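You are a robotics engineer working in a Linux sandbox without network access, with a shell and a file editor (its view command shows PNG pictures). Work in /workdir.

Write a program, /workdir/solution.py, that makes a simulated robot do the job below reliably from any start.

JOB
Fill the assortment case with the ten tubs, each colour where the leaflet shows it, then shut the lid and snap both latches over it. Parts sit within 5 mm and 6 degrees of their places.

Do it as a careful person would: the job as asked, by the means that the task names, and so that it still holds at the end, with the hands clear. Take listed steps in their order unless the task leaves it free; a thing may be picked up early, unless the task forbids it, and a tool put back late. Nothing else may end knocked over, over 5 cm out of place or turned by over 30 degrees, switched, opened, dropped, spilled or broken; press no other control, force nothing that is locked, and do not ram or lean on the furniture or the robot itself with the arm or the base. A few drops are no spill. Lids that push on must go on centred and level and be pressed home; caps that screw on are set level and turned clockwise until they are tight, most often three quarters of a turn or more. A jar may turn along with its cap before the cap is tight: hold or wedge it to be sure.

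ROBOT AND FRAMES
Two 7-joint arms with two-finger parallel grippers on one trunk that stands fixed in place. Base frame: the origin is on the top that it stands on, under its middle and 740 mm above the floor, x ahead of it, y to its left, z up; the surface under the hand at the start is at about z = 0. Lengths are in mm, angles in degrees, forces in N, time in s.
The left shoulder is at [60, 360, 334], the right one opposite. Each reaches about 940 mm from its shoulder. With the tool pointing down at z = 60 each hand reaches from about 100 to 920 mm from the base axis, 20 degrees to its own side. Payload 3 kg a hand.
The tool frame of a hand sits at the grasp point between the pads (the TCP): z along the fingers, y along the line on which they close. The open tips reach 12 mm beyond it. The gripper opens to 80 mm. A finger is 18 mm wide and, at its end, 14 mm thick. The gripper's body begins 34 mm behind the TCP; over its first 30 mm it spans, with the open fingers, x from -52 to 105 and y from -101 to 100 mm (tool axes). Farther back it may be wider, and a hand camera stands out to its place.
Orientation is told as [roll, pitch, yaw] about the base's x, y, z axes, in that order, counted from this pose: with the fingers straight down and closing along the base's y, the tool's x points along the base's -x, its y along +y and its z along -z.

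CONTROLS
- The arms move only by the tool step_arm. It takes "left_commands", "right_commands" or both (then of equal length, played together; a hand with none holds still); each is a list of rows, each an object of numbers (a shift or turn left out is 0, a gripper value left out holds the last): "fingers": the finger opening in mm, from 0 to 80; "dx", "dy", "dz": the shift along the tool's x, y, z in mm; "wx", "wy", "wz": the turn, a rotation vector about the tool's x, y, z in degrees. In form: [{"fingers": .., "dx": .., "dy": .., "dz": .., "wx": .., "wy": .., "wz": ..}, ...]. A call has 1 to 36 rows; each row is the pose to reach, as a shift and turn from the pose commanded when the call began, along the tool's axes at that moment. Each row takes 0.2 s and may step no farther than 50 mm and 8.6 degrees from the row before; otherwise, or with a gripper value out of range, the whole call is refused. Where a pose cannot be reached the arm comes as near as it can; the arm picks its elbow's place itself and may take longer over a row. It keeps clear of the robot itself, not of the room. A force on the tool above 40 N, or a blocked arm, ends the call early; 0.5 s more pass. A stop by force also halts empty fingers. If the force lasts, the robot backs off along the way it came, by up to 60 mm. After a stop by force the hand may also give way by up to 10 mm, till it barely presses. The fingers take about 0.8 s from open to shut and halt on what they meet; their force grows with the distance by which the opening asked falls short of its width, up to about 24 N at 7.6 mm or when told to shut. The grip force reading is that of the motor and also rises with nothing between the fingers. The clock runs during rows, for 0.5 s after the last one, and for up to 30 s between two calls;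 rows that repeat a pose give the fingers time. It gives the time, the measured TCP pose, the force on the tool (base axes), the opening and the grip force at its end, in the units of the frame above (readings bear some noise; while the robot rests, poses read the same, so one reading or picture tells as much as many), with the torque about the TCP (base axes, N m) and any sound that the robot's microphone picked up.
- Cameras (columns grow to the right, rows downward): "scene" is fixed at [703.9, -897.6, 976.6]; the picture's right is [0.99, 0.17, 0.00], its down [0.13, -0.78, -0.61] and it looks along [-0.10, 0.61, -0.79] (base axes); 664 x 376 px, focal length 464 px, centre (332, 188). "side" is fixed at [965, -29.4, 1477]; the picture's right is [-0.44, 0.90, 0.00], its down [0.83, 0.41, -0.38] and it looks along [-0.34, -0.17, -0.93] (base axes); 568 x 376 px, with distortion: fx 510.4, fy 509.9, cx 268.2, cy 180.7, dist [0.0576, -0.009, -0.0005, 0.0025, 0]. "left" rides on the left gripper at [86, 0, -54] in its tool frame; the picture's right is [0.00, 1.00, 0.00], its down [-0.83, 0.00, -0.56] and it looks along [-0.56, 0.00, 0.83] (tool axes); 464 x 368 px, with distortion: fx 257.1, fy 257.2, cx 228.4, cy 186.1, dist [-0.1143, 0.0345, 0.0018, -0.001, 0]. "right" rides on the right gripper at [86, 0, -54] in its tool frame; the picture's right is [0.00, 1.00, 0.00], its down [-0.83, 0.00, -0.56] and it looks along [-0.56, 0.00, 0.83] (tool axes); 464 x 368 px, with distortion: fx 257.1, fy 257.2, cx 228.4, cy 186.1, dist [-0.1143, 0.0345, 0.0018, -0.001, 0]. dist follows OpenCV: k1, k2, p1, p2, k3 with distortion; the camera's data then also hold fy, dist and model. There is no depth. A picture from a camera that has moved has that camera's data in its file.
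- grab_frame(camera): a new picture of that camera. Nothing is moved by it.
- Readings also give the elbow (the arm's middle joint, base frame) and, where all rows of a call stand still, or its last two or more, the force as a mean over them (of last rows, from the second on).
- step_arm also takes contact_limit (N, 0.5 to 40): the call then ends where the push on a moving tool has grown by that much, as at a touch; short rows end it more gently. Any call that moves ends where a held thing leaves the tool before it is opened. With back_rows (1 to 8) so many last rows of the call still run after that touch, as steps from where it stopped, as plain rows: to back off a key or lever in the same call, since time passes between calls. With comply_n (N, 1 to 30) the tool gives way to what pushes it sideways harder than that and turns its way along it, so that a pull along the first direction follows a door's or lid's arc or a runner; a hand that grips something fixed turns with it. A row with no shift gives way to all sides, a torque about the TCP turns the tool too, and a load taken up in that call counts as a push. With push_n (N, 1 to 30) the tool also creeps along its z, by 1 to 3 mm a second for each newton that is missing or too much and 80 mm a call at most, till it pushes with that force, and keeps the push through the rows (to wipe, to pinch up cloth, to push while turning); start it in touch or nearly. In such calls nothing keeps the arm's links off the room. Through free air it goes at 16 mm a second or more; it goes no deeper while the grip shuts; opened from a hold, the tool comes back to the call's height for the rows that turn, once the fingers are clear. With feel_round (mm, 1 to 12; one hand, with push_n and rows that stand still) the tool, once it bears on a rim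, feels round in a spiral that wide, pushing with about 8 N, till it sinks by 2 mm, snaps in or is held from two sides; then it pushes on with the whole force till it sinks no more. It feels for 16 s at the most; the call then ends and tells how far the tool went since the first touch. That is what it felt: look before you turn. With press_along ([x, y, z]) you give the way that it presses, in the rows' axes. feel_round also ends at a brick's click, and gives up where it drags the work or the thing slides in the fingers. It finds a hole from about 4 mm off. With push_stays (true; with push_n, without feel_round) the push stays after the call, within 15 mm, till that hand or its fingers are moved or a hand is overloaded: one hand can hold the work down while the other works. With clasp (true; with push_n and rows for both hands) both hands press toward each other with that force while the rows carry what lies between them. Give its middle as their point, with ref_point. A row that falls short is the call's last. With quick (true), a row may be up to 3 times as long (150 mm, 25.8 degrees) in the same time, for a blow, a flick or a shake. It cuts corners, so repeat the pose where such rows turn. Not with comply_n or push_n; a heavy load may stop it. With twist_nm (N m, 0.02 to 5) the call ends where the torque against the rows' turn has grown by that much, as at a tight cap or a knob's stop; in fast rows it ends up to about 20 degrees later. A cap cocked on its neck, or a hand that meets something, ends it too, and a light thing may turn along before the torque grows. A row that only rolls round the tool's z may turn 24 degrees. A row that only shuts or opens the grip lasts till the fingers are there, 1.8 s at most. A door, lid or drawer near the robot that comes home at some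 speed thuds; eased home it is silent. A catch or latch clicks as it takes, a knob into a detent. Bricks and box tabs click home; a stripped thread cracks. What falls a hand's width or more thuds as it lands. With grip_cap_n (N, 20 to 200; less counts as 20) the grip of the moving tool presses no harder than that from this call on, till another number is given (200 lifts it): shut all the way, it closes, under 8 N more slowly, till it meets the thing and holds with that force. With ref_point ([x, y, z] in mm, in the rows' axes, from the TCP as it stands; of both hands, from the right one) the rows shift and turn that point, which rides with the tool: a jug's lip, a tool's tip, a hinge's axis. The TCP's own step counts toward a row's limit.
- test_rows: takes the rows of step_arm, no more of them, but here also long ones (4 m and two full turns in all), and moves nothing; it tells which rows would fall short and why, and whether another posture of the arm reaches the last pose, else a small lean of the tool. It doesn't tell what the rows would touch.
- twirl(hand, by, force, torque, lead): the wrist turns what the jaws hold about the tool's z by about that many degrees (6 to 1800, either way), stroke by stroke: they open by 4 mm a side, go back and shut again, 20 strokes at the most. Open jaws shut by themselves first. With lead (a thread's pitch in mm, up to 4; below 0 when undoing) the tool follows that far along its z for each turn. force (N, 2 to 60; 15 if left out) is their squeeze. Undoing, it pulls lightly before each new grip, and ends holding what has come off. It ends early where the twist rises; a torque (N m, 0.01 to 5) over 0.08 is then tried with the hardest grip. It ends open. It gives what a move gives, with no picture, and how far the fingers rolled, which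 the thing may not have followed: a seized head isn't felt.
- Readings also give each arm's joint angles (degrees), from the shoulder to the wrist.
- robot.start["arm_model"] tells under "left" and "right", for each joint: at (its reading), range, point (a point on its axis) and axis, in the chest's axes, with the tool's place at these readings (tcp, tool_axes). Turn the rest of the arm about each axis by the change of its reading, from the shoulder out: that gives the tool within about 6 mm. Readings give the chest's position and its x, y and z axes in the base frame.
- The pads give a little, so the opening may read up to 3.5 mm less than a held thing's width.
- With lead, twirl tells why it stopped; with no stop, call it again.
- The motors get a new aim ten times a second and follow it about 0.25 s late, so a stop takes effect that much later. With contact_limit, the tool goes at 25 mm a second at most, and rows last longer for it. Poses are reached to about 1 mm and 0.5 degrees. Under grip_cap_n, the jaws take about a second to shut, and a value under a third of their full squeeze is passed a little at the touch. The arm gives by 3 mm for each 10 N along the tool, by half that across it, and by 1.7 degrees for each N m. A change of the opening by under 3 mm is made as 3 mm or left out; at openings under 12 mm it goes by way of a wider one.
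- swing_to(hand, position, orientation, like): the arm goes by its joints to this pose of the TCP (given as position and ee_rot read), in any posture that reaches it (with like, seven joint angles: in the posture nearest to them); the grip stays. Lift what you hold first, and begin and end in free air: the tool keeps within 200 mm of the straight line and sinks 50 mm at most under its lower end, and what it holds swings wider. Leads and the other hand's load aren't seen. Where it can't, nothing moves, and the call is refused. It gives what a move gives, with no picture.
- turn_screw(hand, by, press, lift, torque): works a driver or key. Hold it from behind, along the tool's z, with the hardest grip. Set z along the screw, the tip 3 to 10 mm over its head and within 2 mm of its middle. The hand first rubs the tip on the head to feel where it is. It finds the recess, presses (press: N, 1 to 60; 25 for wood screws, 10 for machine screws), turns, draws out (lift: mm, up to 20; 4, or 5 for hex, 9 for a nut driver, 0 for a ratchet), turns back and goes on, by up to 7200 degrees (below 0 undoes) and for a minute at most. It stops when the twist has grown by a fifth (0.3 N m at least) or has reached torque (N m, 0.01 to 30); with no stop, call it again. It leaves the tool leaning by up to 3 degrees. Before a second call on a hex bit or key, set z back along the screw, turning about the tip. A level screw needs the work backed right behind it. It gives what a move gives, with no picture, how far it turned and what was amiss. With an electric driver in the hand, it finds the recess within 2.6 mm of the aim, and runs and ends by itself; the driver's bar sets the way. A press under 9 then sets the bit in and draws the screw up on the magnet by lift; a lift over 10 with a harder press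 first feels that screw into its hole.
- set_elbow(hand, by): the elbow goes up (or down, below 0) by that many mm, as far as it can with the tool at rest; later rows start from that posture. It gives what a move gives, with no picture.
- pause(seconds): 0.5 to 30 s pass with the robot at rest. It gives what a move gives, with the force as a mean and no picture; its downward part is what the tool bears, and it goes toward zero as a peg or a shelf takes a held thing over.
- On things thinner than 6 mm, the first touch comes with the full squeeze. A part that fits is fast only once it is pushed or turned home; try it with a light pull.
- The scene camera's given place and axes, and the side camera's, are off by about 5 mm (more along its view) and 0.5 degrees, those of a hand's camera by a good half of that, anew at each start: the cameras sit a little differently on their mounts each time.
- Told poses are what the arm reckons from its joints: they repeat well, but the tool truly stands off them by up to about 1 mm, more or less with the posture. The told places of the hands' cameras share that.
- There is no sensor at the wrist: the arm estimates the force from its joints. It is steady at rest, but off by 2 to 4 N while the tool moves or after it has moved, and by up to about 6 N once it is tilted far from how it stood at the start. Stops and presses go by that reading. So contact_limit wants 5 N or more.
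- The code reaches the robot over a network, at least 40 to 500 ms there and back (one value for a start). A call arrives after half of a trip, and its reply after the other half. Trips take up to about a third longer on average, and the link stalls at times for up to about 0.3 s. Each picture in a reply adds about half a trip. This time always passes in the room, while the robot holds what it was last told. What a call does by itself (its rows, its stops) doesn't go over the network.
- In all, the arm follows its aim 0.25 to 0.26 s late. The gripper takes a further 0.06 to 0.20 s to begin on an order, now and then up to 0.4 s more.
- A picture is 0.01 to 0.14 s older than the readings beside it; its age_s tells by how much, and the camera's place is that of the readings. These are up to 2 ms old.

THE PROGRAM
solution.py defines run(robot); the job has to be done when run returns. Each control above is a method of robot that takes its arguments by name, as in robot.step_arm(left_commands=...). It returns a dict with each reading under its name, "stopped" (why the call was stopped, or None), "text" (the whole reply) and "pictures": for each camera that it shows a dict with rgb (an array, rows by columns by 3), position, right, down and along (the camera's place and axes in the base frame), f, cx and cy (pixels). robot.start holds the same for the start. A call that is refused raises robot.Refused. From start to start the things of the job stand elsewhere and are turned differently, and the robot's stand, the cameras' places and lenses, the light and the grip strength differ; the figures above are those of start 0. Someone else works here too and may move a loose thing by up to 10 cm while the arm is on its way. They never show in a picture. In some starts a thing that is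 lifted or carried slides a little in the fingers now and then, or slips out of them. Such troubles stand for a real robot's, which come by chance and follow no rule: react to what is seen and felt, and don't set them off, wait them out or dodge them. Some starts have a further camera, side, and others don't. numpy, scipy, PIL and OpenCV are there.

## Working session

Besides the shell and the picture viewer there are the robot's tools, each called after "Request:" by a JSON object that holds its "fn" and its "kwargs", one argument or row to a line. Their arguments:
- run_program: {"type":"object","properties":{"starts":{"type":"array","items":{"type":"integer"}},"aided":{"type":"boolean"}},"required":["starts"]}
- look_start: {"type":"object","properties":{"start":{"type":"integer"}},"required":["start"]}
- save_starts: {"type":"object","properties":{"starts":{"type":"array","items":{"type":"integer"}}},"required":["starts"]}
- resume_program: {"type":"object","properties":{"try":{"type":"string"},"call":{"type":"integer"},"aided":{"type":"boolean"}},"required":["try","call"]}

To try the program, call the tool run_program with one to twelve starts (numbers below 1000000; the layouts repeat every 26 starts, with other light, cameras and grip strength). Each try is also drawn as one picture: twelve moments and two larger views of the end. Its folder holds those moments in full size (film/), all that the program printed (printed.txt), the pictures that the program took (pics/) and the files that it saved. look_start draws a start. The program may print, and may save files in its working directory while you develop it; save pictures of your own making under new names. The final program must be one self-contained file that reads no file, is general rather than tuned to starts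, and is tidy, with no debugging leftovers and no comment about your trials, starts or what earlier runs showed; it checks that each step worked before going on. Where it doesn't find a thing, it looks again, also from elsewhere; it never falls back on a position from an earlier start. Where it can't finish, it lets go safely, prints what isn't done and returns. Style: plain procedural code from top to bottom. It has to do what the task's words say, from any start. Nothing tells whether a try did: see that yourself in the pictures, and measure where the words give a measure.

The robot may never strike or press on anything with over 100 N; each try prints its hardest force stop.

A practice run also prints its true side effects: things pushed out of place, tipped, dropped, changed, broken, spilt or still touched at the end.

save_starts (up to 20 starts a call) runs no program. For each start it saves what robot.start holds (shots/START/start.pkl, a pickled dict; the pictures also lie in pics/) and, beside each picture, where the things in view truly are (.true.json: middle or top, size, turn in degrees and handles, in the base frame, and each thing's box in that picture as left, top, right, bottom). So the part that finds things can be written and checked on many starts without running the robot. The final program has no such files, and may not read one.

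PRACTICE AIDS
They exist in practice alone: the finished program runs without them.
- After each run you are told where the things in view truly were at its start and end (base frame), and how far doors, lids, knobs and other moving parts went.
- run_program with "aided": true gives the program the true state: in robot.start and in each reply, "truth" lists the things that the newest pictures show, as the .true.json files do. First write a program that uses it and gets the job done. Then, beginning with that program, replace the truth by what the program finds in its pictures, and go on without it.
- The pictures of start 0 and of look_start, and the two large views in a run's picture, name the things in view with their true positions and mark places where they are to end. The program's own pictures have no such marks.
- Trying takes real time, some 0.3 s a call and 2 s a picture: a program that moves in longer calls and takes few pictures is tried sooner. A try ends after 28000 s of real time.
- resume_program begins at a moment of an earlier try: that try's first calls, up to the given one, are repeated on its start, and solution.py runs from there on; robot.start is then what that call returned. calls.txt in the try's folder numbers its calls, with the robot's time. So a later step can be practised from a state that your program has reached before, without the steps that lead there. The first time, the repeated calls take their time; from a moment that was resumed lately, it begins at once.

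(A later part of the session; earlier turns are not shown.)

Request:
{"fn": "run_program", "kwargs": {
  "starts": [336,337,338,339,340,341,342,343,344,345,346,347]
}}

```text
start 336: the program ran to its end; ended at 696 s after 404 calls; force stops 2, the hardest at 40 N; side effects: none; picture: runs/062_start336/film.png
truly, at the start (base frame, mm): assortment case middle [430.0, -271.0, 26.0], turned 91.0 degrees; red tub middle [428.0, -465.0, 34.0], turned 32.0 degrees; yellow tub middle [486.0, -711.0, 22.0], turned -157.0 degrees; yellow tub middle [500.0, 97.0, 34.0], turned 48.0 degrees; green tub middle [515.0, -472.0, 34.0], turned 93.0 degrees; white tub middle [392.0, 76.0, 34.0], turned -141.0 degrees; orange tub middle [418.0, -572.0, 34.0], turned 6.0 degrees; blue tub middle [509.0, -599.0, 34.0], turned -89.0 degrees; green tub middle [569.0, -124.0, 28.0], turned 13.0 degrees; blue tub middle [415.0, -88.0, 34.0], turned -19.0 degrees; red tub middle [518.0, 0.0, 34.0], turned 90.0 degrees; right case latch middle [505.0, -195.0, 35.0], turned to 65.0 degrees (shut 0.0, open 65.0); right tub board middle [470.0, 0.0, 6.0], turned 90.0 degrees; case lid middle [346.0, -272.0, 113.0], turned to 108.0 degrees (shut 0.0, open 108.0); left case latch middle [506.0, -345.0, 35.0], turned to 65.0 degrees (shut 0.0, open 65.0); left tub board middle [470.0, -546.0, 6.0], turned 93.0 degrees
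truly, at the end (base frame, mm): assortment case middle [429.0, -271.0, 26.0], turned 90.0 degrees; red tub middle [455.0, -374.0, 28.0], turned 90.0 degrees; yellow tub middle [454.0, -334.0, 28.0], turned -89.0 degrees; yellow tub middle [455.0, -293.0, 28.0], turned 90.0 degrees; green tub middle [399.0, -251.0, 28.0], turned 92.0 degrees; white tub middle [453.0, -188.0, 28.0], turned -90.0 degrees; orange tub middle [399.0, -354.0, 28.0], turned -90.0 degrees; blue tub middle [398.0, -292.0, 28.0], turned -90.0 degrees; green tub middle [455.0, -250.0, 28.0], turned -90.0 degrees; blue tub middle [397.0, -208.0, 28.0], turned -90.0 degrees; red tub middle [397.0, -168.0, 28.0], turned 90.0 degrees; left tub board middle [470.0, -546.0, 6.0], turned 93.0 degrees; blue cloth middle [465.0, 432.0, 20.0], its own corners [[459.0, 312.0, 1.0], [421.0, 424.0, 3.0], [542.0, 490.0, 1.0], [520.0, 365.0, 1.0]], 29% lying open
truly, parts that move: right case latch turns from 0 (shut) to 65 (open) degrees: 65 at the start, 0 to 65 on the way, 0 at the end; case lid turns from 0 (shut) to 108 (open) degrees: 108 at the start, -0 to 108 on the way, -0 at the end; left case latch turns from 0 (shut) to 65 (open) degrees: 65 at the start, -0 to 65 on the way, -0 at the end
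Done: ten tubs seated, the lid shut and both latches snapped.

start 337: the program ran to its end; ended at 635 s after 392 calls; force stops 0; side effects: none; picture: runs/062_start337/film.png
truly, at the start (base frame, mm): assortment case middle [484.0, -177.0, 26.0], turned 86.0 degrees; red tub middle [494.0, -379.0, 34.0], turned 89.0 degrees; yellow tub middle [509.0, -609.0, 22.0], turned 74.0 degrees; yellow tub middle [554.0, 168.0, 34.0], turned 85.0 degrees; green tub middle [617.0, -307.0, 22.0], turned -14.0 degrees; white tub middle [454.0, 220.0, 32.0], turned 53.0 degrees; orange tub middle [492.0, -496.0, 34.0], turned 89.0 degrees; blue tub middle [567.0, -435.0, 34.0], turned 157.0 degrees; green tub middle [567.0, 19.0, 34.0], turned -140.0 degrees; blue tub middle [465.0, 53.0, 34.0], turned -102.0 degrees; red tub middle [548.0, 96.0, 34.0], turned 85.0 degrees; case lid middle [400.0, -171.0, 113.0], turned to 108.0 degrees (shut 0.0, open 108.0); right case latch middle [564.0, -108.0, 35.0], turned to 65.0 degrees (shut 0.0, open 65.0); right tub board middle [500.0, 100.0, 6.0], turned 85.0 degrees; left case latch middle [553.0, -257.0, 35.0], turned to 65.0 degrees (shut 0.0, open 65.0); left tub board middle [541.0, -452.0, 6.0], turned 89.0 degrees
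truly, at the end (base frame, mm): assortment case middle [482.0, -177.0, 26.0], turned 86.0 degrees; red tub middle [500.0, -281.0, 28.0], turned 87.0 degrees; yellow tub middle [503.0, -240.0, 28.0], turned 86.0 degrees; yellow tub middle [506.0, -198.0, 28.0], turned 86.0 degrees; green tub middle [508.0, -158.0, 28.0], turned 87.0 degrees; white tub middle [513.0, -97.0, 28.0], turned 86.0 degrees; orange tub middle [445.0, -256.0, 28.0], turned 87.0 degrees; blue tub middle [449.0, -194.0, 28.0], turned -94.0 degrees; green tub middle [452.0, -154.0, 28.0], turned -94.0 degrees; blue tub middle [456.0, -112.0, 28.0], turned -94.0 degrees; red tub middle [458.0, -71.0, 28.0], turned -94.0 degrees; blue cloth middle [514.0, 532.0, 20.0], its own corners [[509.0, 412.0, 1.0], [471.0, 524.0, 3.0], [592.0, 590.0, 1.0], [570.0, 465.0, 1.0]], 29% lying open; left tub board middle [541.0, -452.0, 6.0], turned 89.0 degrees
truly, parts that move: case lid turns from 0 (shut) to 108 (open) degrees: 108 at the start, -0 to 108 on the way, -0 at the end; right case latch turns from 0 (shut) to 65 (open) degrees: 65 at the start, -0 to 65 on the way, -0 at the end; left case latch turns from 0 (shut) to 65 (open) degrees: 65 at the start, -0 to 65 on the way, -0 at the end
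Done: ten tubs seated, the lid shut and both latches snapped.

start 338: the program ran to its end; ended at 850 s after 460 calls; force stops 0; side effects: none; picture: runs/062_start338/film.png
truly, at the start (base frame, mm): assortment case middle [470.0, -158.0, 26.0], turned 88.0 degrees; red tub middle [606.0, -300.0, 22.0], turned 103.0 degrees; yellow tub middle [551.0, -456.0, 34.0], turned 92.0 degrees; yellow tub middle [566.0, 190.0, 34.0], turned -10.0 degrees; green tub middle [503.0, -336.0, 30.0], turned -6.0 degrees; white tub middle [472.0, 145.0, 34.0], turned 90.0 degrees; orange tub middle [481.0, -551.0, 34.0], turned 87.0 degrees; blue tub middle [569.0, -546.0, 34.0], turned -89.0 degrees; green tub middle [607.0, 19.0, 34.0], turned -27.0 degrees; blue tub middle [488.0, 56.0, 34.0], turned 26.0 degrees; red tub middle [568.0, 100.0, 34.0], turned 90.0 degrees; right case latch middle [548.0, -85.0, 35.0], turned to 65.0 degrees (shut 0.0, open 65.0); left tub board middle [503.0, -458.0, 6.0], turned 92.0 degrees; case lid middle [386.0, -156.0, 113.0], turned to 108.0 degrees (shut 0.0, open 108.0); right tub board middle [520.0, 100.0, 6.0], turned 90.0 degrees; left case latch middle [543.0, -235.0, 35.0], turned to 65.0 degrees (shut 0.0, open 65.0)
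truly, at the end (base frame, mm): assortment case middle [470.0, -158.0, 26.0], turned 88.0 degrees; red tub middle [492.0, -262.0, 28.0], turned 88.0 degrees; yellow tub middle [494.0, -222.0, 28.0], turned 88.0 degrees; yellow tub middle [495.0, -180.0, 28.0], turned -91.0 degrees; green tub middle [440.0, -137.0, 28.0], turned 88.0 degrees; white tub middle [498.0, -78.0, 28.0], turned 88.0 degrees; orange tub middle [436.0, -240.0, 28.0], turned 88.0 degrees; blue tub middle [439.0, -177.0, 28.0], turned -92.0 degrees; green tub middle [497.0, -139.0, 28.0], turned -92.0 degrees; blue tub middle [440.0, -95.0, 28.0], turned -92.0 degrees; red tub middle [444.0, -54.0, 28.0], turned 88.0 degrees; blue cloth middle [514.0, 532.0, 20.0], its own corners [[509.0, 412.0, 1.0], [471.0, 524.0, 3.0], [592.0, 590.0, 1.0], [570.0, 465.0, 1.0]], 29% lying open; left tub board middle [503.0, -458.0, 6.0], turned 92.0 degrees
truly, parts that move: right case latch turns from 0 (shut) to 65 (open) degrees: 65 at the start, -0 to 65 on the way, -0 at the end; case lid turns from 0 (shut) to 108 (open) degrees: 108 at the start, -0 to 108 on the way, -0 at the end; left case latch turns from 0 (shut) to 65 (open) degrees: 65 at the start, 0 to 65 on the way, -0 at the end
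Done: ten tubs seated, the lid shut and both latches snapped.

start 339: the program ran to its end; ended at 679 s after 447 calls; force stops 1, the hardest at 40 N; side effects: none; picture: runs/062_start339/film.png
truly, at the start (base frame, mm): assortment case middle [474.0, -220.0, 26.0], turned 78.0 degrees; red tub middle [471.0, -432.0, 34.0], turned 87.0 degrees; yellow tub middle [563.0, -508.0, 34.0], turned 87.0 degrees; yellow tub middle [481.0, 63.0, 34.0], turned 43.0 degrees; green tub middle [594.0, -417.0, 34.0], turned -1.0 degrees; white tub middle [445.0, 144.0, 34.0], turned 6.0 degrees; orange tub middle [495.0, -606.0, 34.0], turned -143.0 degrees; blue tub middle [577.0, -606.0, 34.0], turned 179.0 degrees; green tub middle [549.0, -33.0, 34.0], turned -54.0 degrees; blue tub middle [472.0, -22.0, 34.0], turned 90.0 degrees; red tub middle [568.0, 50.0, 34.0], turned 90.0 degrees; case lid middle [391.0, -202.0, 113.0], turned to 108.0 degrees (shut 0.0, open 108.0); right case latch middle [562.0, -162.0, 35.0], turned to 65.0 degrees (shut 0.0, open 65.0); left tub board middle [515.0, -506.0, 6.0], turned 87.0 degrees; left case latch middle [532.0, -308.0, 35.0], turned to 65.0 degrees (shut 0.0, open 65.0); right tub board middle [520.0, 50.0, 6.0], turned 90.0 degrees
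truly, at the end (base frame, mm): assortment case middle [474.0, -221.0, 26.0], turned 78.0 degrees; red tub middle [476.0, -328.0, 28.0], turned 78.0 degrees; yellow tub middle [486.0, -288.0, 28.0], turned 77.0 degrees; yellow tub middle [495.0, -248.0, 28.0], turned 78.0 degrees; green tub middle [503.0, -208.0, 28.0], turned 78.0 degrees; white tub middle [516.0, -147.0, 28.0], turned 78.0 degrees; orange tub middle [427.0, -295.0, 28.0], turned -102.0 degrees; blue tub middle [440.0, -235.0, 28.0], turned -102.0 degrees; green tub middle [450.0, -196.0, 28.0], turned -103.0 degrees; blue tub middle [458.0, -156.0, 28.0], turned 78.0 degrees; red tub middle [466.0, -115.0, 28.0], turned 78.0 degrees; blue cloth middle [515.0, 482.0, 20.0], its own corners [[509.0, 362.0, 1.0], [471.0, 474.0, 3.0], [592.0, 540.0, 1.0], [571.0, 415.0, 1.0]], 29% lying open; left tub board middle [515.0, -506.0, 6.0], turned 87.0 degrees
truly, parts that move: case lid turns from 0 (shut) to 108 (open) degrees: 108 at the start, -0 to 108 on the way, -0 at the end; right case latch turns from 0 (shut) to 65 (open) degrees: 65 at the start, -0 to 65 on the way, -0 at the end; left case latch turns from 0 (shut) to 65 (open) degrees: 65 at the start, 0 to 65 on the way, -0 at the end
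Done: ten tubs seated, the lid shut and both latches snapped.

start 340: the program ran to its end; ended at 735 s after 417 calls; force stops 1, the hardest at 40 N; side effects: none; picture: runs/062_start340/film.png
truly, at the start (base frame, mm): assortment case middle [469.0, -214.0, 26.0], turned -175.0 degrees; red tub middle [463.0, -439.0, 34.0], turned 17.0 degrees; yellow tub middle [583.0, -488.0, 34.0], turned -130.0 degrees; yellow tub middle [568.0, 122.0, 34.0], turned 90.0 degrees; green tub middle [575.0, -405.0, 34.0], turned -157.0 degrees; white tub middle [481.0, 116.0, 34.0], turned -61.0 degrees; orange tub middle [453.0, -635.0, 28.0], turned -169.0 degrees; blue tub middle [470.0, -538.0, 34.0], turned -34.0 degrees; green tub middle [568.0, -22.0, 34.0], turned 90.0 degrees; blue tub middle [478.0, 15.0, 34.0], turned 27.0 degrees; red tub middle [568.0, 50.0, 34.0], turned 90.0 degrees; left case latch middle [537.0, -133.0, 35.0], turned to 65.0 degrees (shut 0.0, open 65.0); case lid middle [476.0, -298.0, 113.0], turned to 108.0 degrees (shut 0.0, open 108.0); right case latch middle [388.0, -146.0, 35.0], turned to 65.0 degrees (shut 0.0, open 65.0); right tub board middle [520.0, 50.0, 6.0], turned 90.0 degrees; left tub board middle [520.0, -500.0, 6.0], turned 90.0 degrees
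truly, at the end (base frame, mm): assortment case middle [470.0, -217.0, 26.0], turned -175.0 degrees; red tub middle [371.0, -257.0, 28.0], turned -175.0 degrees; yellow tub middle [488.0, -189.0, 28.0], turned -175.0 degrees; yellow tub middle [528.0, -185.0, 28.0], turned 5.0 degrees; green tub middle [452.0, -248.0, 28.0], turned 5.0 degrees; white tub middle [386.0, -199.0, 28.0], turned -175.0 degrees; orange tub middle [555.0, -239.0, 28.0], turned -175.0 degrees; blue tub middle [411.0, -252.0, 28.0], turned 5.0 degrees; green tub middle [448.0, -193.0, 28.0], turned 5.0 degrees; blue tub middle [492.0, -244.0, 28.0], turned 5.0 degrees; red tub middle [570.0, -183.0, 28.0], turned 6.0 degrees; blue cloth middle [514.0, 482.0, 20.0], its own corners [[509.0, 362.0, 1.0], [471.0, 474.0, 3.0], [592.0, 540.0, 1.0], [570.0, 415.0, 1.0]], 29% lying open; left tub board middle [520.0, -500.0, 6.0], turned 90.0 degrees
truly, parts that move: left case latch turns from 0 (shut) to 65 (open) degrees: 65 at the start, -0 to 65 on the way, -0 at the end; case lid turns from 0 (shut) to 108 (open) degrees: 108 at the start, -0 to 108 on the way, -0 at the end; right case latch turns from 0 (shut) to 65 (open) degrees: 65 at the start, -0 to 65 on the way, -0 at the end
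Done: ten tubs seated, the lid shut and both latches snapped.

start 341: the program ran to its end; ended at 771 s after 438 calls; force stops 0; side effects: none; picture: runs/062_start341/film.png
truly, at the start (base frame, mm): assortment case middle [520.0, -212.0, 26.0], turned -36.0 degrees; red tub middle [624.0, -420.0, 30.0], turned -83.0 degrees; yellow tub middle [472.0, -641.0, 22.0], turned -116.0 degrees; yellow tub middle [567.0, 150.0, 34.0], turned -75.0 degrees; green tub middle [539.0, -386.0, 34.0], turned -16.0 degrees; white tub middle [465.0, 152.0, 34.0], turned -91.0 degrees; orange tub middle [473.0, -478.0, 34.0], turned -111.0 degrees; blue tub middle [560.0, -661.0, 22.0], turned -175.0 degrees; green tub middle [568.0, -22.0, 34.0], turned 90.0 degrees; blue tub middle [472.0, -22.0, 34.0], turned 90.0 degrees; red tub middle [568.0, 50.0, 34.0], turned 90.0 degrees; case lid middle [570.0, -143.0, 113.0], turned to 108.0 degrees (shut 0.0, open 108.0); right tub board middle [520.0, 50.0, 6.0], turned 90.0 degrees; left tub board middle [516.0, -489.0, 6.0], turned 88.0 degrees; right case latch middle [537.0, -316.0, 35.0], turned to 65.0 degrees (shut 0.0, open 65.0); left case latch middle [416.0, -229.0, 35.0], turned to 65.0 degrees (shut 0.0, open 65.0)
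truly, at the end (base frame, mm): assortment case middle [521.0, -211.0, 26.0], turned -36.0 degrees; red tub middle [623.0, -246.0, 28.0], turned -36.0 degrees; yellow tub middle [490.0, -220.0, 28.0], turned -36.0 degrees; yellow tub middle [458.0, -195.0, 28.0], turned -36.0 degrees; green tub middle [524.0, -243.0, 28.0], turned -36.0 degrees; white tub middle [573.0, -280.0, 28.0], turned -37.0 degrees; orange tub middle [474.0, -138.0, 28.0], turned -36.0 degrees; blue tub middle [590.0, -222.0, 28.0], turned 144.0 degrees; green tub middle [555.0, -198.0, 28.0], turned -36.0 degrees; blue tub middle [522.0, -174.0, 28.0], turned 144.0 degrees; red tub middle [425.0, -171.0, 28.0], turned 144.0 degrees; blue cloth middle [514.0, 482.0, 20.0], its own corners [[509.0, 362.0, 1.0], [471.0, 474.0, 3.0], [592.0, 540.0, 1.0], [570.0, 415.0, 1.0]], 29% lying open; left tub board middle [516.0, -489.0, 6.0], turned 88.0 degrees
truly, parts that move: case lid turns from 0 (shut) to 108 (open) degrees: 108 at the start, -0 to 108 on the way, -0 at the end; right case latch turns from 0 (shut) to 65 (open) degrees: 65 at the start, -0 to 65 on the way, -0 at the end; left case latch turns from 0 (shut) to 65 (open) degrees: 65 at the start, -0 to 65 on the way, -0 at the end
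Done: ten tubs seated, the lid shut and both latches snapped.

start 342: the program ran to its end; ended at 703 s after 453 calls; force stops 1, the hardest at 40 N; side effects: none; picture: runs/062_start342/film.png
truly, at the start (base frame, mm): assortment case middle [487.0, -168.0, 26.0], turned 98.0 degrees; red tub middle [651.0, -455.0, 19.0], turned -10.0 degrees; yellow tub middle [561.0, -613.0, 22.0], turned 25.0 degrees; yellow tub middle [542.0, 184.0, 34.0], turned 100.0 degrees; green tub middle [569.0, -362.0, 34.0], turned 50.0 degrees; white tub middle [469.0, 167.0, 34.0], turned -79.0 degrees; orange tub middle [461.0, -589.0, 27.0], turned -170.0 degrees; blue tub middle [453.0, -488.0, 34.0], turned -98.0 degrees; green tub middle [566.0, 42.0, 34.0], turned 100.0 degrees; blue tub middle [484.0, 56.0, 34.0], turned -71.0 degrees; red tub middle [554.0, 113.0, 34.0], turned 100.0 degrees; right case latch middle [552.0, -84.0, 35.0], turned to 65.0 degrees (shut 0.0, open 65.0); case lid middle [404.0, -179.0, 113.0], turned to 108.0 degrees (shut 0.0, open 108.0); left case latch middle [572.0, -233.0, 35.0], turned to 65.0 degrees (shut 0.0, open 65.0); left tub board middle [520.0, -450.0, 6.0], turned 90.0 degrees; right tub board middle [507.0, 105.0, 6.0], turned 100.0 degrees
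truly, at the end (base frame, mm): assortment case middle [486.0, -168.0, 26.0], turned 98.0 degrees; red tub middle [524.0, -267.0, 28.0], turned 99.0 degrees; yellow tub middle [519.0, -227.0, 28.0], turned 99.0 degrees; yellow tub middle [514.0, -186.0, 28.0], turned 98.0 degrees; green tub middle [454.0, -152.0, 28.0], turned 98.0 degrees; white tub middle [499.0, -85.0, 28.0], turned -82.0 degrees; orange tub middle [466.0, -255.0, 28.0], turned 97.0 degrees; blue tub middle [458.0, -192.0, 28.0], turned -82.0 degrees; green tub middle [509.0, -146.0, 28.0], turned 98.0 degrees; blue tub middle [447.0, -112.0, 28.0], turned -81.0 degrees; red tub middle [442.0, -71.0, 28.0], turned 98.0 degrees; blue cloth middle [514.0, 532.0, 20.0], its own corners [[509.0, 412.0, 1.0], [471.0, 524.0, 3.0], [592.0, 590.0, 1.0], [570.0, 465.0, 1.0]], 29% lying open; left tub board middle [520.0, -450.0, 6.0], turned 90.0 degrees
truly, parts that move: right case latch turns from 0 (shut) to 65 (open) degrees: 65 at the start, -0 to 65 on the way, -0 at the end; case lid turns from 0 (shut) to 108 (open) degrees: 108 at the start, -0 to 108 on the way, -0 at the end; left case latch turns from 0 (shut) to 65 (open) degrees: 65 at the start, -0 to 65 on the way, -0 at the end
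Done: ten tubs seated, the lid shut and both latches snapped.

start 343: the program ran to its end; ended at 903 s after 461 calls; force stops 2, the hardest at 40 N; side effects: none; picture: runs/062_start343/film.png
truly, at the start (base frame, mm): assortment case middle [495.0, -153.0, 26.0], turned -174.0 degrees; red tub middle [484.0, -342.0, 34.0], turned 131.0 degrees; yellow tub middle [588.0, -437.0, 34.0], turned 88.0 degrees; yellow tub middle [501.0, 200.0, 34.0], turned 106.0 degrees; green tub middle [582.0, -304.0, 22.0], turned -120.0 degrees; white tub middle [468.0, 110.0, 34.0], turned 86.0 degrees; orange tub middle [490.0, -478.0, 34.0], turned 88.0 degrees; blue tub middle [551.0, -607.0, 22.0], turned -94.0 degrees; green tub middle [568.0, 28.0, 34.0], turned 90.0 degrees; blue tub middle [472.0, 28.0, 34.0], turned 90.0 degrees; red tub middle [568.0, 100.0, 34.0], turned 90.0 degrees; left case latch middle [561.0, -70.0, 35.0], turned to 65.0 degrees (shut 0.0, open 65.0); right tub board middle [520.0, 100.0, 6.0], turned 90.0 degrees; case lid middle [504.0, -237.0, 113.0], turned to 108.0 degrees (shut 0.0, open 108.0); right case latch middle [412.0, -86.0, 35.0], turned to 65.0 degrees (shut 0.0, open 65.0); left tub board middle [540.0, -435.0, 6.0], turned 88.0 degrees
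truly, at the end (base frame, mm): assortment case middle [495.0, -156.0, 26.0], turned -174.0 degrees; red tub middle [396.0, -196.0, 28.0], turned 5.0 degrees; yellow tub middle [553.0, -125.0, 28.0], turned 6.0 degrees; yellow tub middle [512.0, -128.0, 28.0], turned -174.0 degrees; green tub middle [478.0, -189.0, 28.0], turned 7.0 degrees; white tub middle [411.0, -139.0, 28.0], turned 7.0 degrees; orange tub middle [581.0, -177.0, 28.0], turned 6.0 degrees; blue tub middle [519.0, -185.0, 28.0], turned -174.0 degrees; green tub middle [472.0, -132.0, 28.0], turned 6.0 degrees; blue tub middle [437.0, -192.0, 28.0], turned -173.0 degrees; red tub middle [595.0, -119.0, 28.0], turned 6.0 degrees; blue cloth middle [514.0, 532.0, 20.0], its own corners [[509.0, 412.0, 1.0], [471.0, 524.0, 3.0], [592.0, 590.0, 1.0], [570.0, 465.0, 1.0]], 29% lying open; left tub board middle [540.0, -438.0, 6.0], turned 87.0 degrees
truly, parts that move: left case latch turns from 0 (shut) to 65 (open) degrees: 65 at the start, -0 to 65 on the way, -0 at the end; case lid turns from 0 (shut) to 108 (open) degrees: 108 at the start, -0 to 108 on the way, -0 at the end; right case latch turns from 0 (shut) to 65 (open) degrees: 65 at the start, -0 to 65 on the way, -0 at the end
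Done: ten tubs seated, the lid shut and both latches snapped.

start 344: the program ran to its end; ended at 696 s after 460 calls; force stops 0; side effects: none; picture: runs/062_start344/film.png
truly, at the start (base frame, mm): assortment case middle [490.0, -175.0, 26.0], turned 90.0 degrees; red tub middle [483.0, -352.0, 34.0], turned -134.0 degrees; yellow tub middle [456.0, -586.0, 22.0], turned 56.0 degrees; yellow tub middle [564.0, 221.0, 30.0], turned 5.0 degrees; green tub middle [611.0, -327.0, 30.0], turned 18.0 degrees; white tub middle [482.0, 104.0, 34.0], turned -168.0 degrees; orange tub middle [452.0, -465.0, 34.0], turned -27.0 degrees; blue tub middle [567.0, -483.0, 34.0], turned -71.0 degrees; green tub middle [559.0, 4.0, 34.0], turned 20.0 degrees; blue tub middle [472.0, 28.0, 34.0], turned 90.0 degrees; red tub middle [568.0, 100.0, 34.0], turned 90.0 degrees; left tub board middle [520.0, -450.0, 6.0], turned 90.0 degrees; right case latch middle [565.0, -100.0, 35.0], turned to 65.0 degrees (shut 0.0, open 65.0); case lid middle [406.0, -175.0, 113.0], turned to 108.0 degrees (shut 0.0, open 108.0); left case latch middle [565.0, -250.0, 35.0], turned to 65.0 degrees (shut 0.0, open 65.0); right tub board middle [520.0, 100.0, 6.0], turned 90.0 degrees
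truly, at the end (base frame, mm): assortment case middle [489.0, -176.0, 26.0], turned 90.0 degrees; red tub middle [514.0, -278.0, 28.0], turned -91.0 degrees; yellow tub middle [513.0, -237.0, 28.0], turned 90.0 degrees; yellow tub middle [515.0, -197.0, 28.0], turned 92.0 degrees; green tub middle [515.0, -155.0, 28.0], turned 90.0 degrees; white tub middle [515.0, -95.0, 28.0], turned 90.0 degrees; orange tub middle [458.0, -259.0, 28.0], turned -90.0 degrees; blue tub middle [458.0, -196.0, 28.0], turned -89.0 degrees; green tub middle [458.0, -156.0, 28.0], turned 90.0 degrees; blue tub middle [459.0, -115.0, 28.0], turned 90.0 degrees; red tub middle [459.0, -75.0, 28.0], turned 90.0 degrees; blue cloth middle [514.0, 532.0, 20.0], its own corners [[509.0, 412.0, 1.0], [471.0, 524.0, 3.0], [592.0, 590.0, 1.0], [570.0, 465.0, 1.0]], 29% lying open; left tub board middle [520.0, -450.0, 6.0], turned 90.0 degrees
truly, parts that move: right case latch turns from 0 (shut) to 65 (open) degrees: 65 at the start, -0 to 65 on the way, -0 at the end; case lid turns from 0 (shut) to 108 (open) degrees: 108 at the start, -0 to 108 on the way, -0 at the end; left case latch turns from 0 (shut) to 65 (open) degrees: 65 at the start, -0 to 65 on the way, -0 at the end
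Done: ten tubs seated, the lid shut and both latches snapped.

start 345: the program ran to its end; ended at 795 s after 463 calls; force stops 1, the hardest at 40 N; side effects: none; picture: runs/062_start345/film.png
truly, at the start (base frame, mm): assortment case middle [491.0, -181.0, 26.0], turned 176.0 degrees; red tub middle [478.0, -308.0, 28.0], turned 172.0 degrees; yellow tub middle [468.0, -565.0, 29.0], turned 159.0 degrees; yellow tub middle [568.0, 172.0, 34.0], turned 90.0 degrees; green tub middle [600.0, -325.0, 30.0], turned -170.0 degrees; white tub middle [462.0, 180.0, 34.0], turned 24.0 degrees; orange tub middle [579.0, -616.0, 22.0], turned 105.0 degrees; blue tub middle [534.0, -444.0, 34.0], turned 111.0 degrees; green tub middle [650.0, 20.0, 19.0], turned 11.0 degrees; blue tub middle [498.0, 27.0, 34.0], turned 23.0 degrees; red tub middle [568.0, 100.0, 34.0], turned 90.0 degrees; left case latch middle [571.0, -112.0, 35.0], turned to 65.0 degrees (shut 0.0, open 65.0); case lid middle [485.0, -265.0, 113.0], turned to 108.0 degrees (shut 0.0, open 108.0); right case latch middle [422.0, -100.0, 35.0], turned to 65.0 degrees (shut 0.0, open 65.0); right tub board middle [520.0, 100.0, 6.0], turned 90.0 degrees
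truly, at the end (base frame, mm): assortment case middle [491.0, -182.0, 26.0], turned 175.0 degrees; red tub middle [386.0, -204.0, 28.0], turned -5.0 degrees; yellow tub middle [512.0, -158.0, 28.0], turned 175.0 degrees; yellow tub middle [554.0, -162.0, 28.0], turned -5.0 degrees; green tub middle [467.0, -212.0, 28.0], turned -5.0 degrees; white tub middle [410.0, -150.0, 28.0], turned -5.0 degrees; orange tub middle [571.0, -219.0, 28.0], turned 175.0 degrees; blue tub middle [509.0, -214.0, 28.0], turned 176.0 degrees; green tub middle [471.0, -154.0, 28.0], turned -5.0 degrees; blue tub middle [426.0, -207.0, 28.0], turned -5.0 degrees; red tub middle [595.0, -166.0, 28.0], turned 175.0 degrees; blue cloth middle [515.0, 532.0, 20.0], its own corners [[509.0, 412.0, 1.0], [471.0, 524.0, 3.0], [592.0, 590.0, 1.0], [571.0, 465.0, 1.0]], 29% lying open; left tub board middle [517.0, -441.0, 6.0], turned 87.0 degrees
truly, parts that move: left case latch turns from 0 (shut) to 65 (open) degrees: 65 at the start, -0 to 65 on the way, -0 at the end; case lid turns from 0 (shut) to 108 (open) degrees: 108 at the start, -0 to 108 on the way, -0 at the end; right case latch turns from 0 (shut) to 65 (open) degrees: 65 at the start, -0 to 65 on the way, -0 at the end
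Done: ten tubs seated, the lid shut and both latches snapped.

start 346: the program ran to its end; ended at 841 s after 509 calls; force stops 0; side effects: none; picture: runs/062_start346/film.png
truly, at the start (base frame, mm): assortment case middle [519.0, -202.0, 26.0], turned 157.0 degrees; red tub middle [471.0, -410.0, 34.0], turned 135.0 degrees; yellow tub middle [523.0, -649.0, 22.0], turned -55.0 degrees; yellow tub middle [563.0, 133.0, 34.0], turned 53.0 degrees; green tub middle [596.0, -340.0, 19.0], turned -67.0 degrees; white tub middle [456.0, 130.0, 34.0], turned 45.0 degrees; orange tub middle [451.0, -532.0, 34.0], turned 126.0 degrees; blue tub middle [585.0, -492.0, 34.0], turned -6.0 degrees; green tub middle [555.0, -22.0, 34.0], turned 81.0 degrees; blue tub middle [488.0, 20.0, 34.0], turned 85.0 degrees; red tub middle [566.0, 49.0, 34.0], turned 81.0 degrees; right case latch middle [479.0, -103.0, 35.0], turned to 65.0 degrees (shut 0.0, open 65.0); right tub board middle [519.0, 57.0, 6.0], turned 81.0 degrees; case lid middle [487.0, -279.0, 113.0], turned to 108.0 degrees (shut 0.0, open 108.0); left case latch middle [618.0, -161.0, 35.0], turned to 65.0 degrees (shut 0.0, open 65.0); left tub board middle [520.0, -500.0, 6.0], turned 90.0 degrees
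truly, at the end (base frame, mm): assortment case middle [519.0, -202.0, 26.0], turned 157.0 degrees; red tub middle [413.0, -190.0, 28.0], turned -24.0 degrees; yellow tub middle [586.0, -202.0, 28.0], turned -23.0 degrees; yellow tub middle [549.0, -186.0, 28.0], turned -22.0 degrees; green tub middle [488.0, -221.0, 28.0], turned 157.0 degrees; white tub middle [453.0, -147.0, 28.0], turned -23.0 degrees; orange tub middle [584.0, -263.0, 28.0], turned 157.0 degrees; blue tub middle [526.0, -239.0, 28.0], turned -23.0 degrees; green tub middle [511.0, -171.0, 28.0], turned 158.0 degrees; blue tub middle [450.0, -206.0, 28.0], turned 157.0 degrees; red tub middle [624.0, -219.0, 28.0], turned 157.0 degrees; blue cloth middle [514.0, 482.0, 20.0], its own corners [[509.0, 362.0, 1.0], [471.0, 474.0, 3.0], [592.0, 540.0, 1.0], [570.0, 415.0, 1.0]], 29% lying open; left tub board middle [520.0, -500.0, 6.0], turned 90.0 degrees
truly, parts that move: right case latch turns from 0 (shut) to 65 (open) degrees: 65 at the start, -0 to 65 on the way, -0 at the end; case lid turns from 0 (shut) to 108 (open) degrees: 108 at the start, -0 to 108 on the way, -0 at the end; left case latch turns from 0 (shut) to 65 (open) degrees: 65 at the start, 0 to 65 on the way, -0 at the end
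Done: ten tubs seated, the lid shut and both latches snapped.

start 347: the program ran to its end; ended at 1005 s after 508 calls; force stops 0; side effects: none; picture: runs/062_start347/film.png
truly, at the start (base frame, mm): assortment case middle [450.0, -218.0, 26.0], turned -68.0 degrees; red tub middle [430.0, -409.0, 34.0], turned -52.0 degrees; yellow tub middle [537.0, -555.0, 34.0], turned 125.0 degrees; yellow tub middle [484.0, 134.0, 34.0], turned 1.0 degrees; green tub middle [541.0, -421.0, 34.0], turned 86.0 degrees; white tub middle [418.0, 95.0, 34.0], turned 91.0 degrees; orange tub middle [422.0, -545.0, 34.0], turned 90.0 degrees; blue tub middle [440.0, -651.0, 22.0], turned 6.0 degrees; green tub middle [528.0, -24.0, 34.0], turned -59.0 degrees; blue tub middle [419.0, -22.0, 34.0], turned 91.0 degrees; red tub middle [513.0, 63.0, 34.0], turned 89.0 degrees; case lid middle [528.0, -186.0, 113.0], turned to 108.0 degrees (shut 0.0, open 108.0); left tub board middle [470.0, -500.0, 6.0], turned 90.0 degrees; right case latch middle [408.0, -315.0, 35.0], turned to 65.0 degrees (shut 0.0, open 65.0); right tub board middle [467.0, 51.0, 6.0], turned 91.0 degrees; left case latch middle [352.0, -176.0, 35.0], turned to 65.0 degrees (shut 0.0, open 65.0)
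truly, at the end (base frame, mm): assortment case middle [451.0, -217.0, 26.0], turned -68.0 degrees; red tub middle [519.0, -301.0, 28.0], turned -68.0 degrees; yellow tub middle [420.0, -209.0, 28.0], turned 112.0 degrees; yellow tub middle [405.0, -171.0, 28.0], turned -67.0 degrees; green tub middle [435.0, -246.0, 28.0], turned 112.0 degrees; white tub middle [460.0, -303.0, 28.0], turned -68.0 degrees; orange tub middle [448.0, -129.0, 28.0], turned -68.0 degrees; blue tub middle [504.0, -264.0, 28.0], turned -68.0 degrees; green tub middle [489.0, -226.0, 28.0], turned 112.0 degrees; blue tub middle [472.0, -188.0, 28.0], turned 112.0 degrees; red tub middle [389.0, -134.0, 28.0], turned 112.0 degrees; blue cloth middle [464.0, 482.0, 20.0], its own corners [[459.0, 362.0, 1.0], [421.0, 474.0, 3.0], [542.0, 540.0, 1.0], [520.0, 415.0, 1.0]], 29% lying open; left tub board middle [470.0, -500.0, 6.0], turned 90.0 degrees
truly, parts that move: case lid turns from 0 (shut) to 108 (open) degrees: 108 at the start, -0 to 108 on the way, -0 at the end; right case latch turns from 0 (shut) to 65 (open) degrees: 65 at the start, -0 to 65 on the way, -0 at the end; left case latch turns from 0 (shut) to 65 (open) degrees: 65 at the start, -0 to 65 on the way, -0 at the end
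Done: ten tubs seated, the lid shut and both latches snapped.
```

```bash
cd /workdir; python3 - <<'EOF'
import numpy as np
# case x y yaw | red yellow yellow green white orange blue green blue red (x y yaw)
E={336:"429 -271 90 455 -374 90 454 -334 -89 455 -293 90 399 -251 92 453 -188 -90 399 -354 -90 398 -292 -90 455 -250 -90 397 -208 -90 397 -168 90",
337:"482 -177 86 500 -281 87 503 -240 86 506 -198 86 508 -158 87 513 -97 86 445 -256 87 449 -194 -94 452 -154 -94 456 -112 -94 458 -71 -94",
338:"470 -158 88 492 -262 88 494 -222 88 495 -180 -91 440 -137 88 498 -78 88 436 -240 88 439 -177 -92 497 -139 -92 440 -95 -92 444 -54 88",
339:"474 -221 78 476 -328 78 486 -288 77 495 -248 78 503 -208 78 516 -147 78 427 -295 -102 440 -235 -102 450 -196 -103 458 -156 78 466 -115 78",
340:"470 -217 -175 371 -257 -175 488 -189 -175 528 -185 5 452 -248 5 386 -199 -175 555 -239 -175 411 -252 5 448 -193 5 492 -244 5 570 -183 6",
341:"521 -211 -36 623 -246 -36 490 -220 -36 458 -195 -36 524 -243 -36 573 -280 -37 474 -138 -36 590 -222 144 555 -198 -36 522 -174 144 425 -171 144",
342:"486 -168 98 524 -267 99 519 -227 99 514 -186 98 454 -152 98 499 -85 -82 466 -255 97 458 -192 -82 509 -146 98 447 -112 -81 442 -71 98",
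343:"495 -156 -174 396 -196 5 553 -125 6 512 -128 -174 478 -189 7 411 -139 7 581 -177 6 519 -185 -174 472 -132 6 437 -192 -173 595 -119 6",
344:"489 -176 90 514 -278 -91 513 -237 90 515 -197 92 515 -155 90 515 -95 90 458 -259 -90 458 -196 -89 458 -156 90 459 -115 90 459 -75 90",
345:"491 -182 175 386 -204 -5 512 -158 175 554 -162 -5 467 -212 -5 410 -150 -5 571 -219 175 509 -214 176 471 -154 -5 426 -207 -5 595 -166 175",
346:"519 -202 157 413 -190 -24 586 -202 -23 549 -186 -22 488 -221 157 453 -147 -23 584 -263 157 526 -239 -23 511 -171 158 450 -206 157 624 -219 157",
347:"451 -217 -68 519 -301 -68 420 -209 112 405 -171 -67 435 -246 112 460 -303 -68 448 -129 -68 504 -264 -68 489 -226 112 472 -188 112 389 -134 112"}
names="red yellow yellow green white orange blue green blue red".split()
P=dict(red=[(-102.5,-28),(102.5,28)],yellow=[(-61.5,-28),(-20.5,-28)],green=[(20.5,-28),(20.5,28)],white=[(82,-28)],orange=[(-82,28)],blue=[(-20.5,28),(61.5,28)])
for s,t in E.items():
    v=np.array(t.split(),float).reshape(-1,3); c=v[0]; a=np.radians(c[2]); R=np.array([[np.cos(a),np.sin(a)],[-np.sin(a),np.cos(a)]])
    d=[];g=[];used=set()
    for n,r in zip(names,v[1:]):
        p=R@(r[:2]-c[:2])-(0,2.7); q=min(P[n],key=lambda q:np.linalg.norm(p-q)); used.add(q); d.append(np.linalg.norm(p-q)); g.append(abs((r[2]-c[2]+90)%180-90))
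    print(s,len(used),'pockets, worst %.1f mm %.0f deg'%(max(d),max(g)))
EOF
cmp solution.py final4.py && echo same; grep -n -E "open\(|pickle|truth|aided|import " solution.py
```

```text
336 10 pockets, worst 2.0 mm 2 deg
337 10 pockets, worst 1.7 mm 1 deg
338 10 pockets, worst 1.9 mm 1 deg
339 10 pockets, worst 2.3 mm 1 deg
340 10 pockets, worst 2.1 mm 1 deg
341 10 pockets, worst 1.8 mm 1 deg
342 10 pockets, worst 2.0 mm 1 deg
343 10 pockets, worst 1.6 mm 1 deg
344 10 pockets, worst 1.7 mm 2 deg
345 10 pockets, worst 2.0 mm 1 deg
346 10 pockets, worst 1.7 mm 1 deg
347 10 pockets, worst 2.6 mm 1 deg
same
5:import itertools
7:import cv2
8:import numpy as np
9:from scipy.ndimage import gaussian_filter, gaussian_filter1d, maximum_filter, minimum_filter
10:from scipy.spatial.transform import Rotation
```

View /workdir/runs/062_start347/film.png

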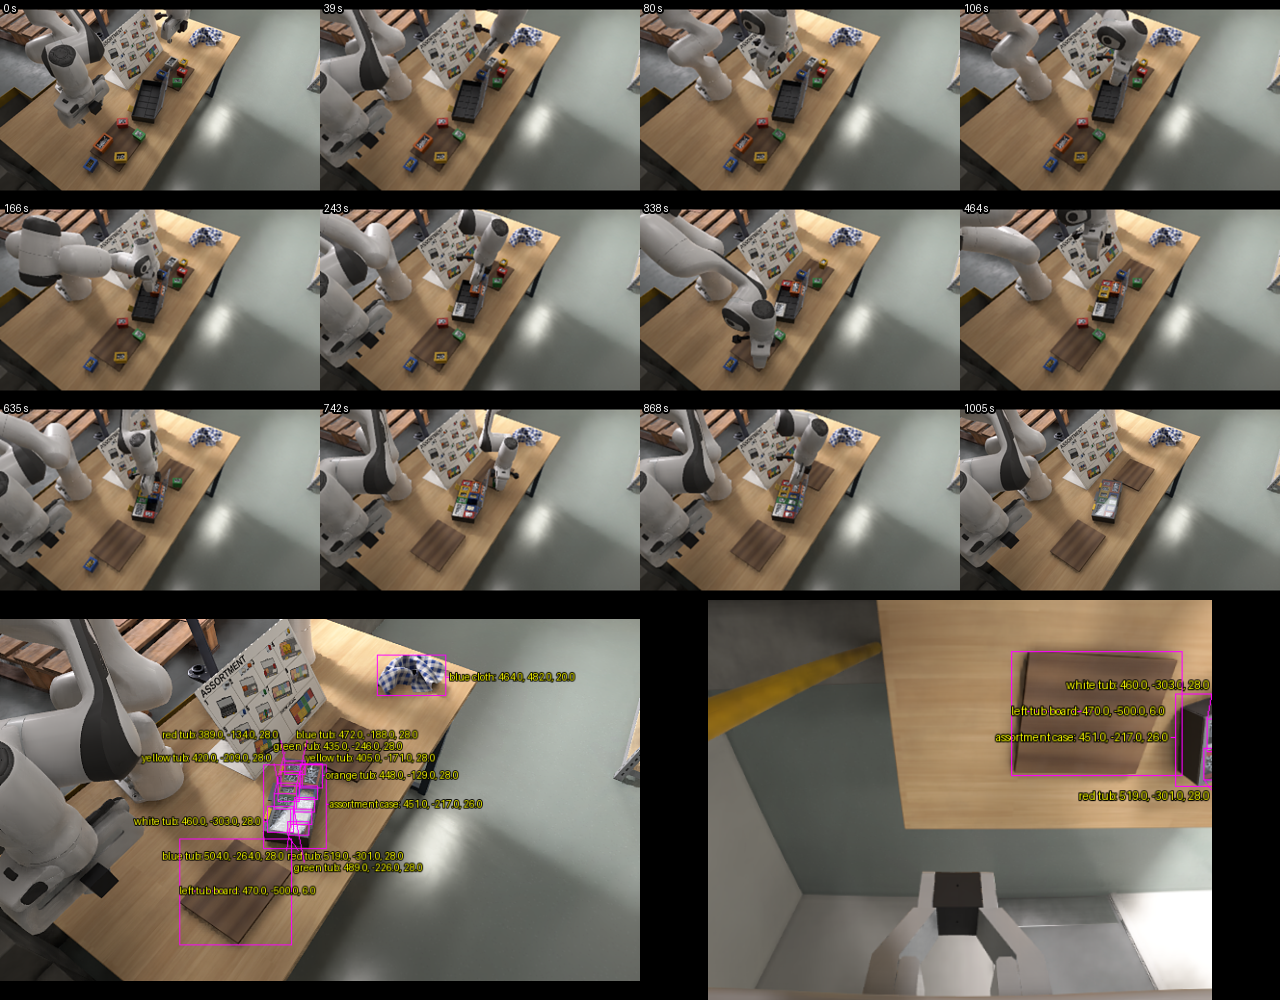

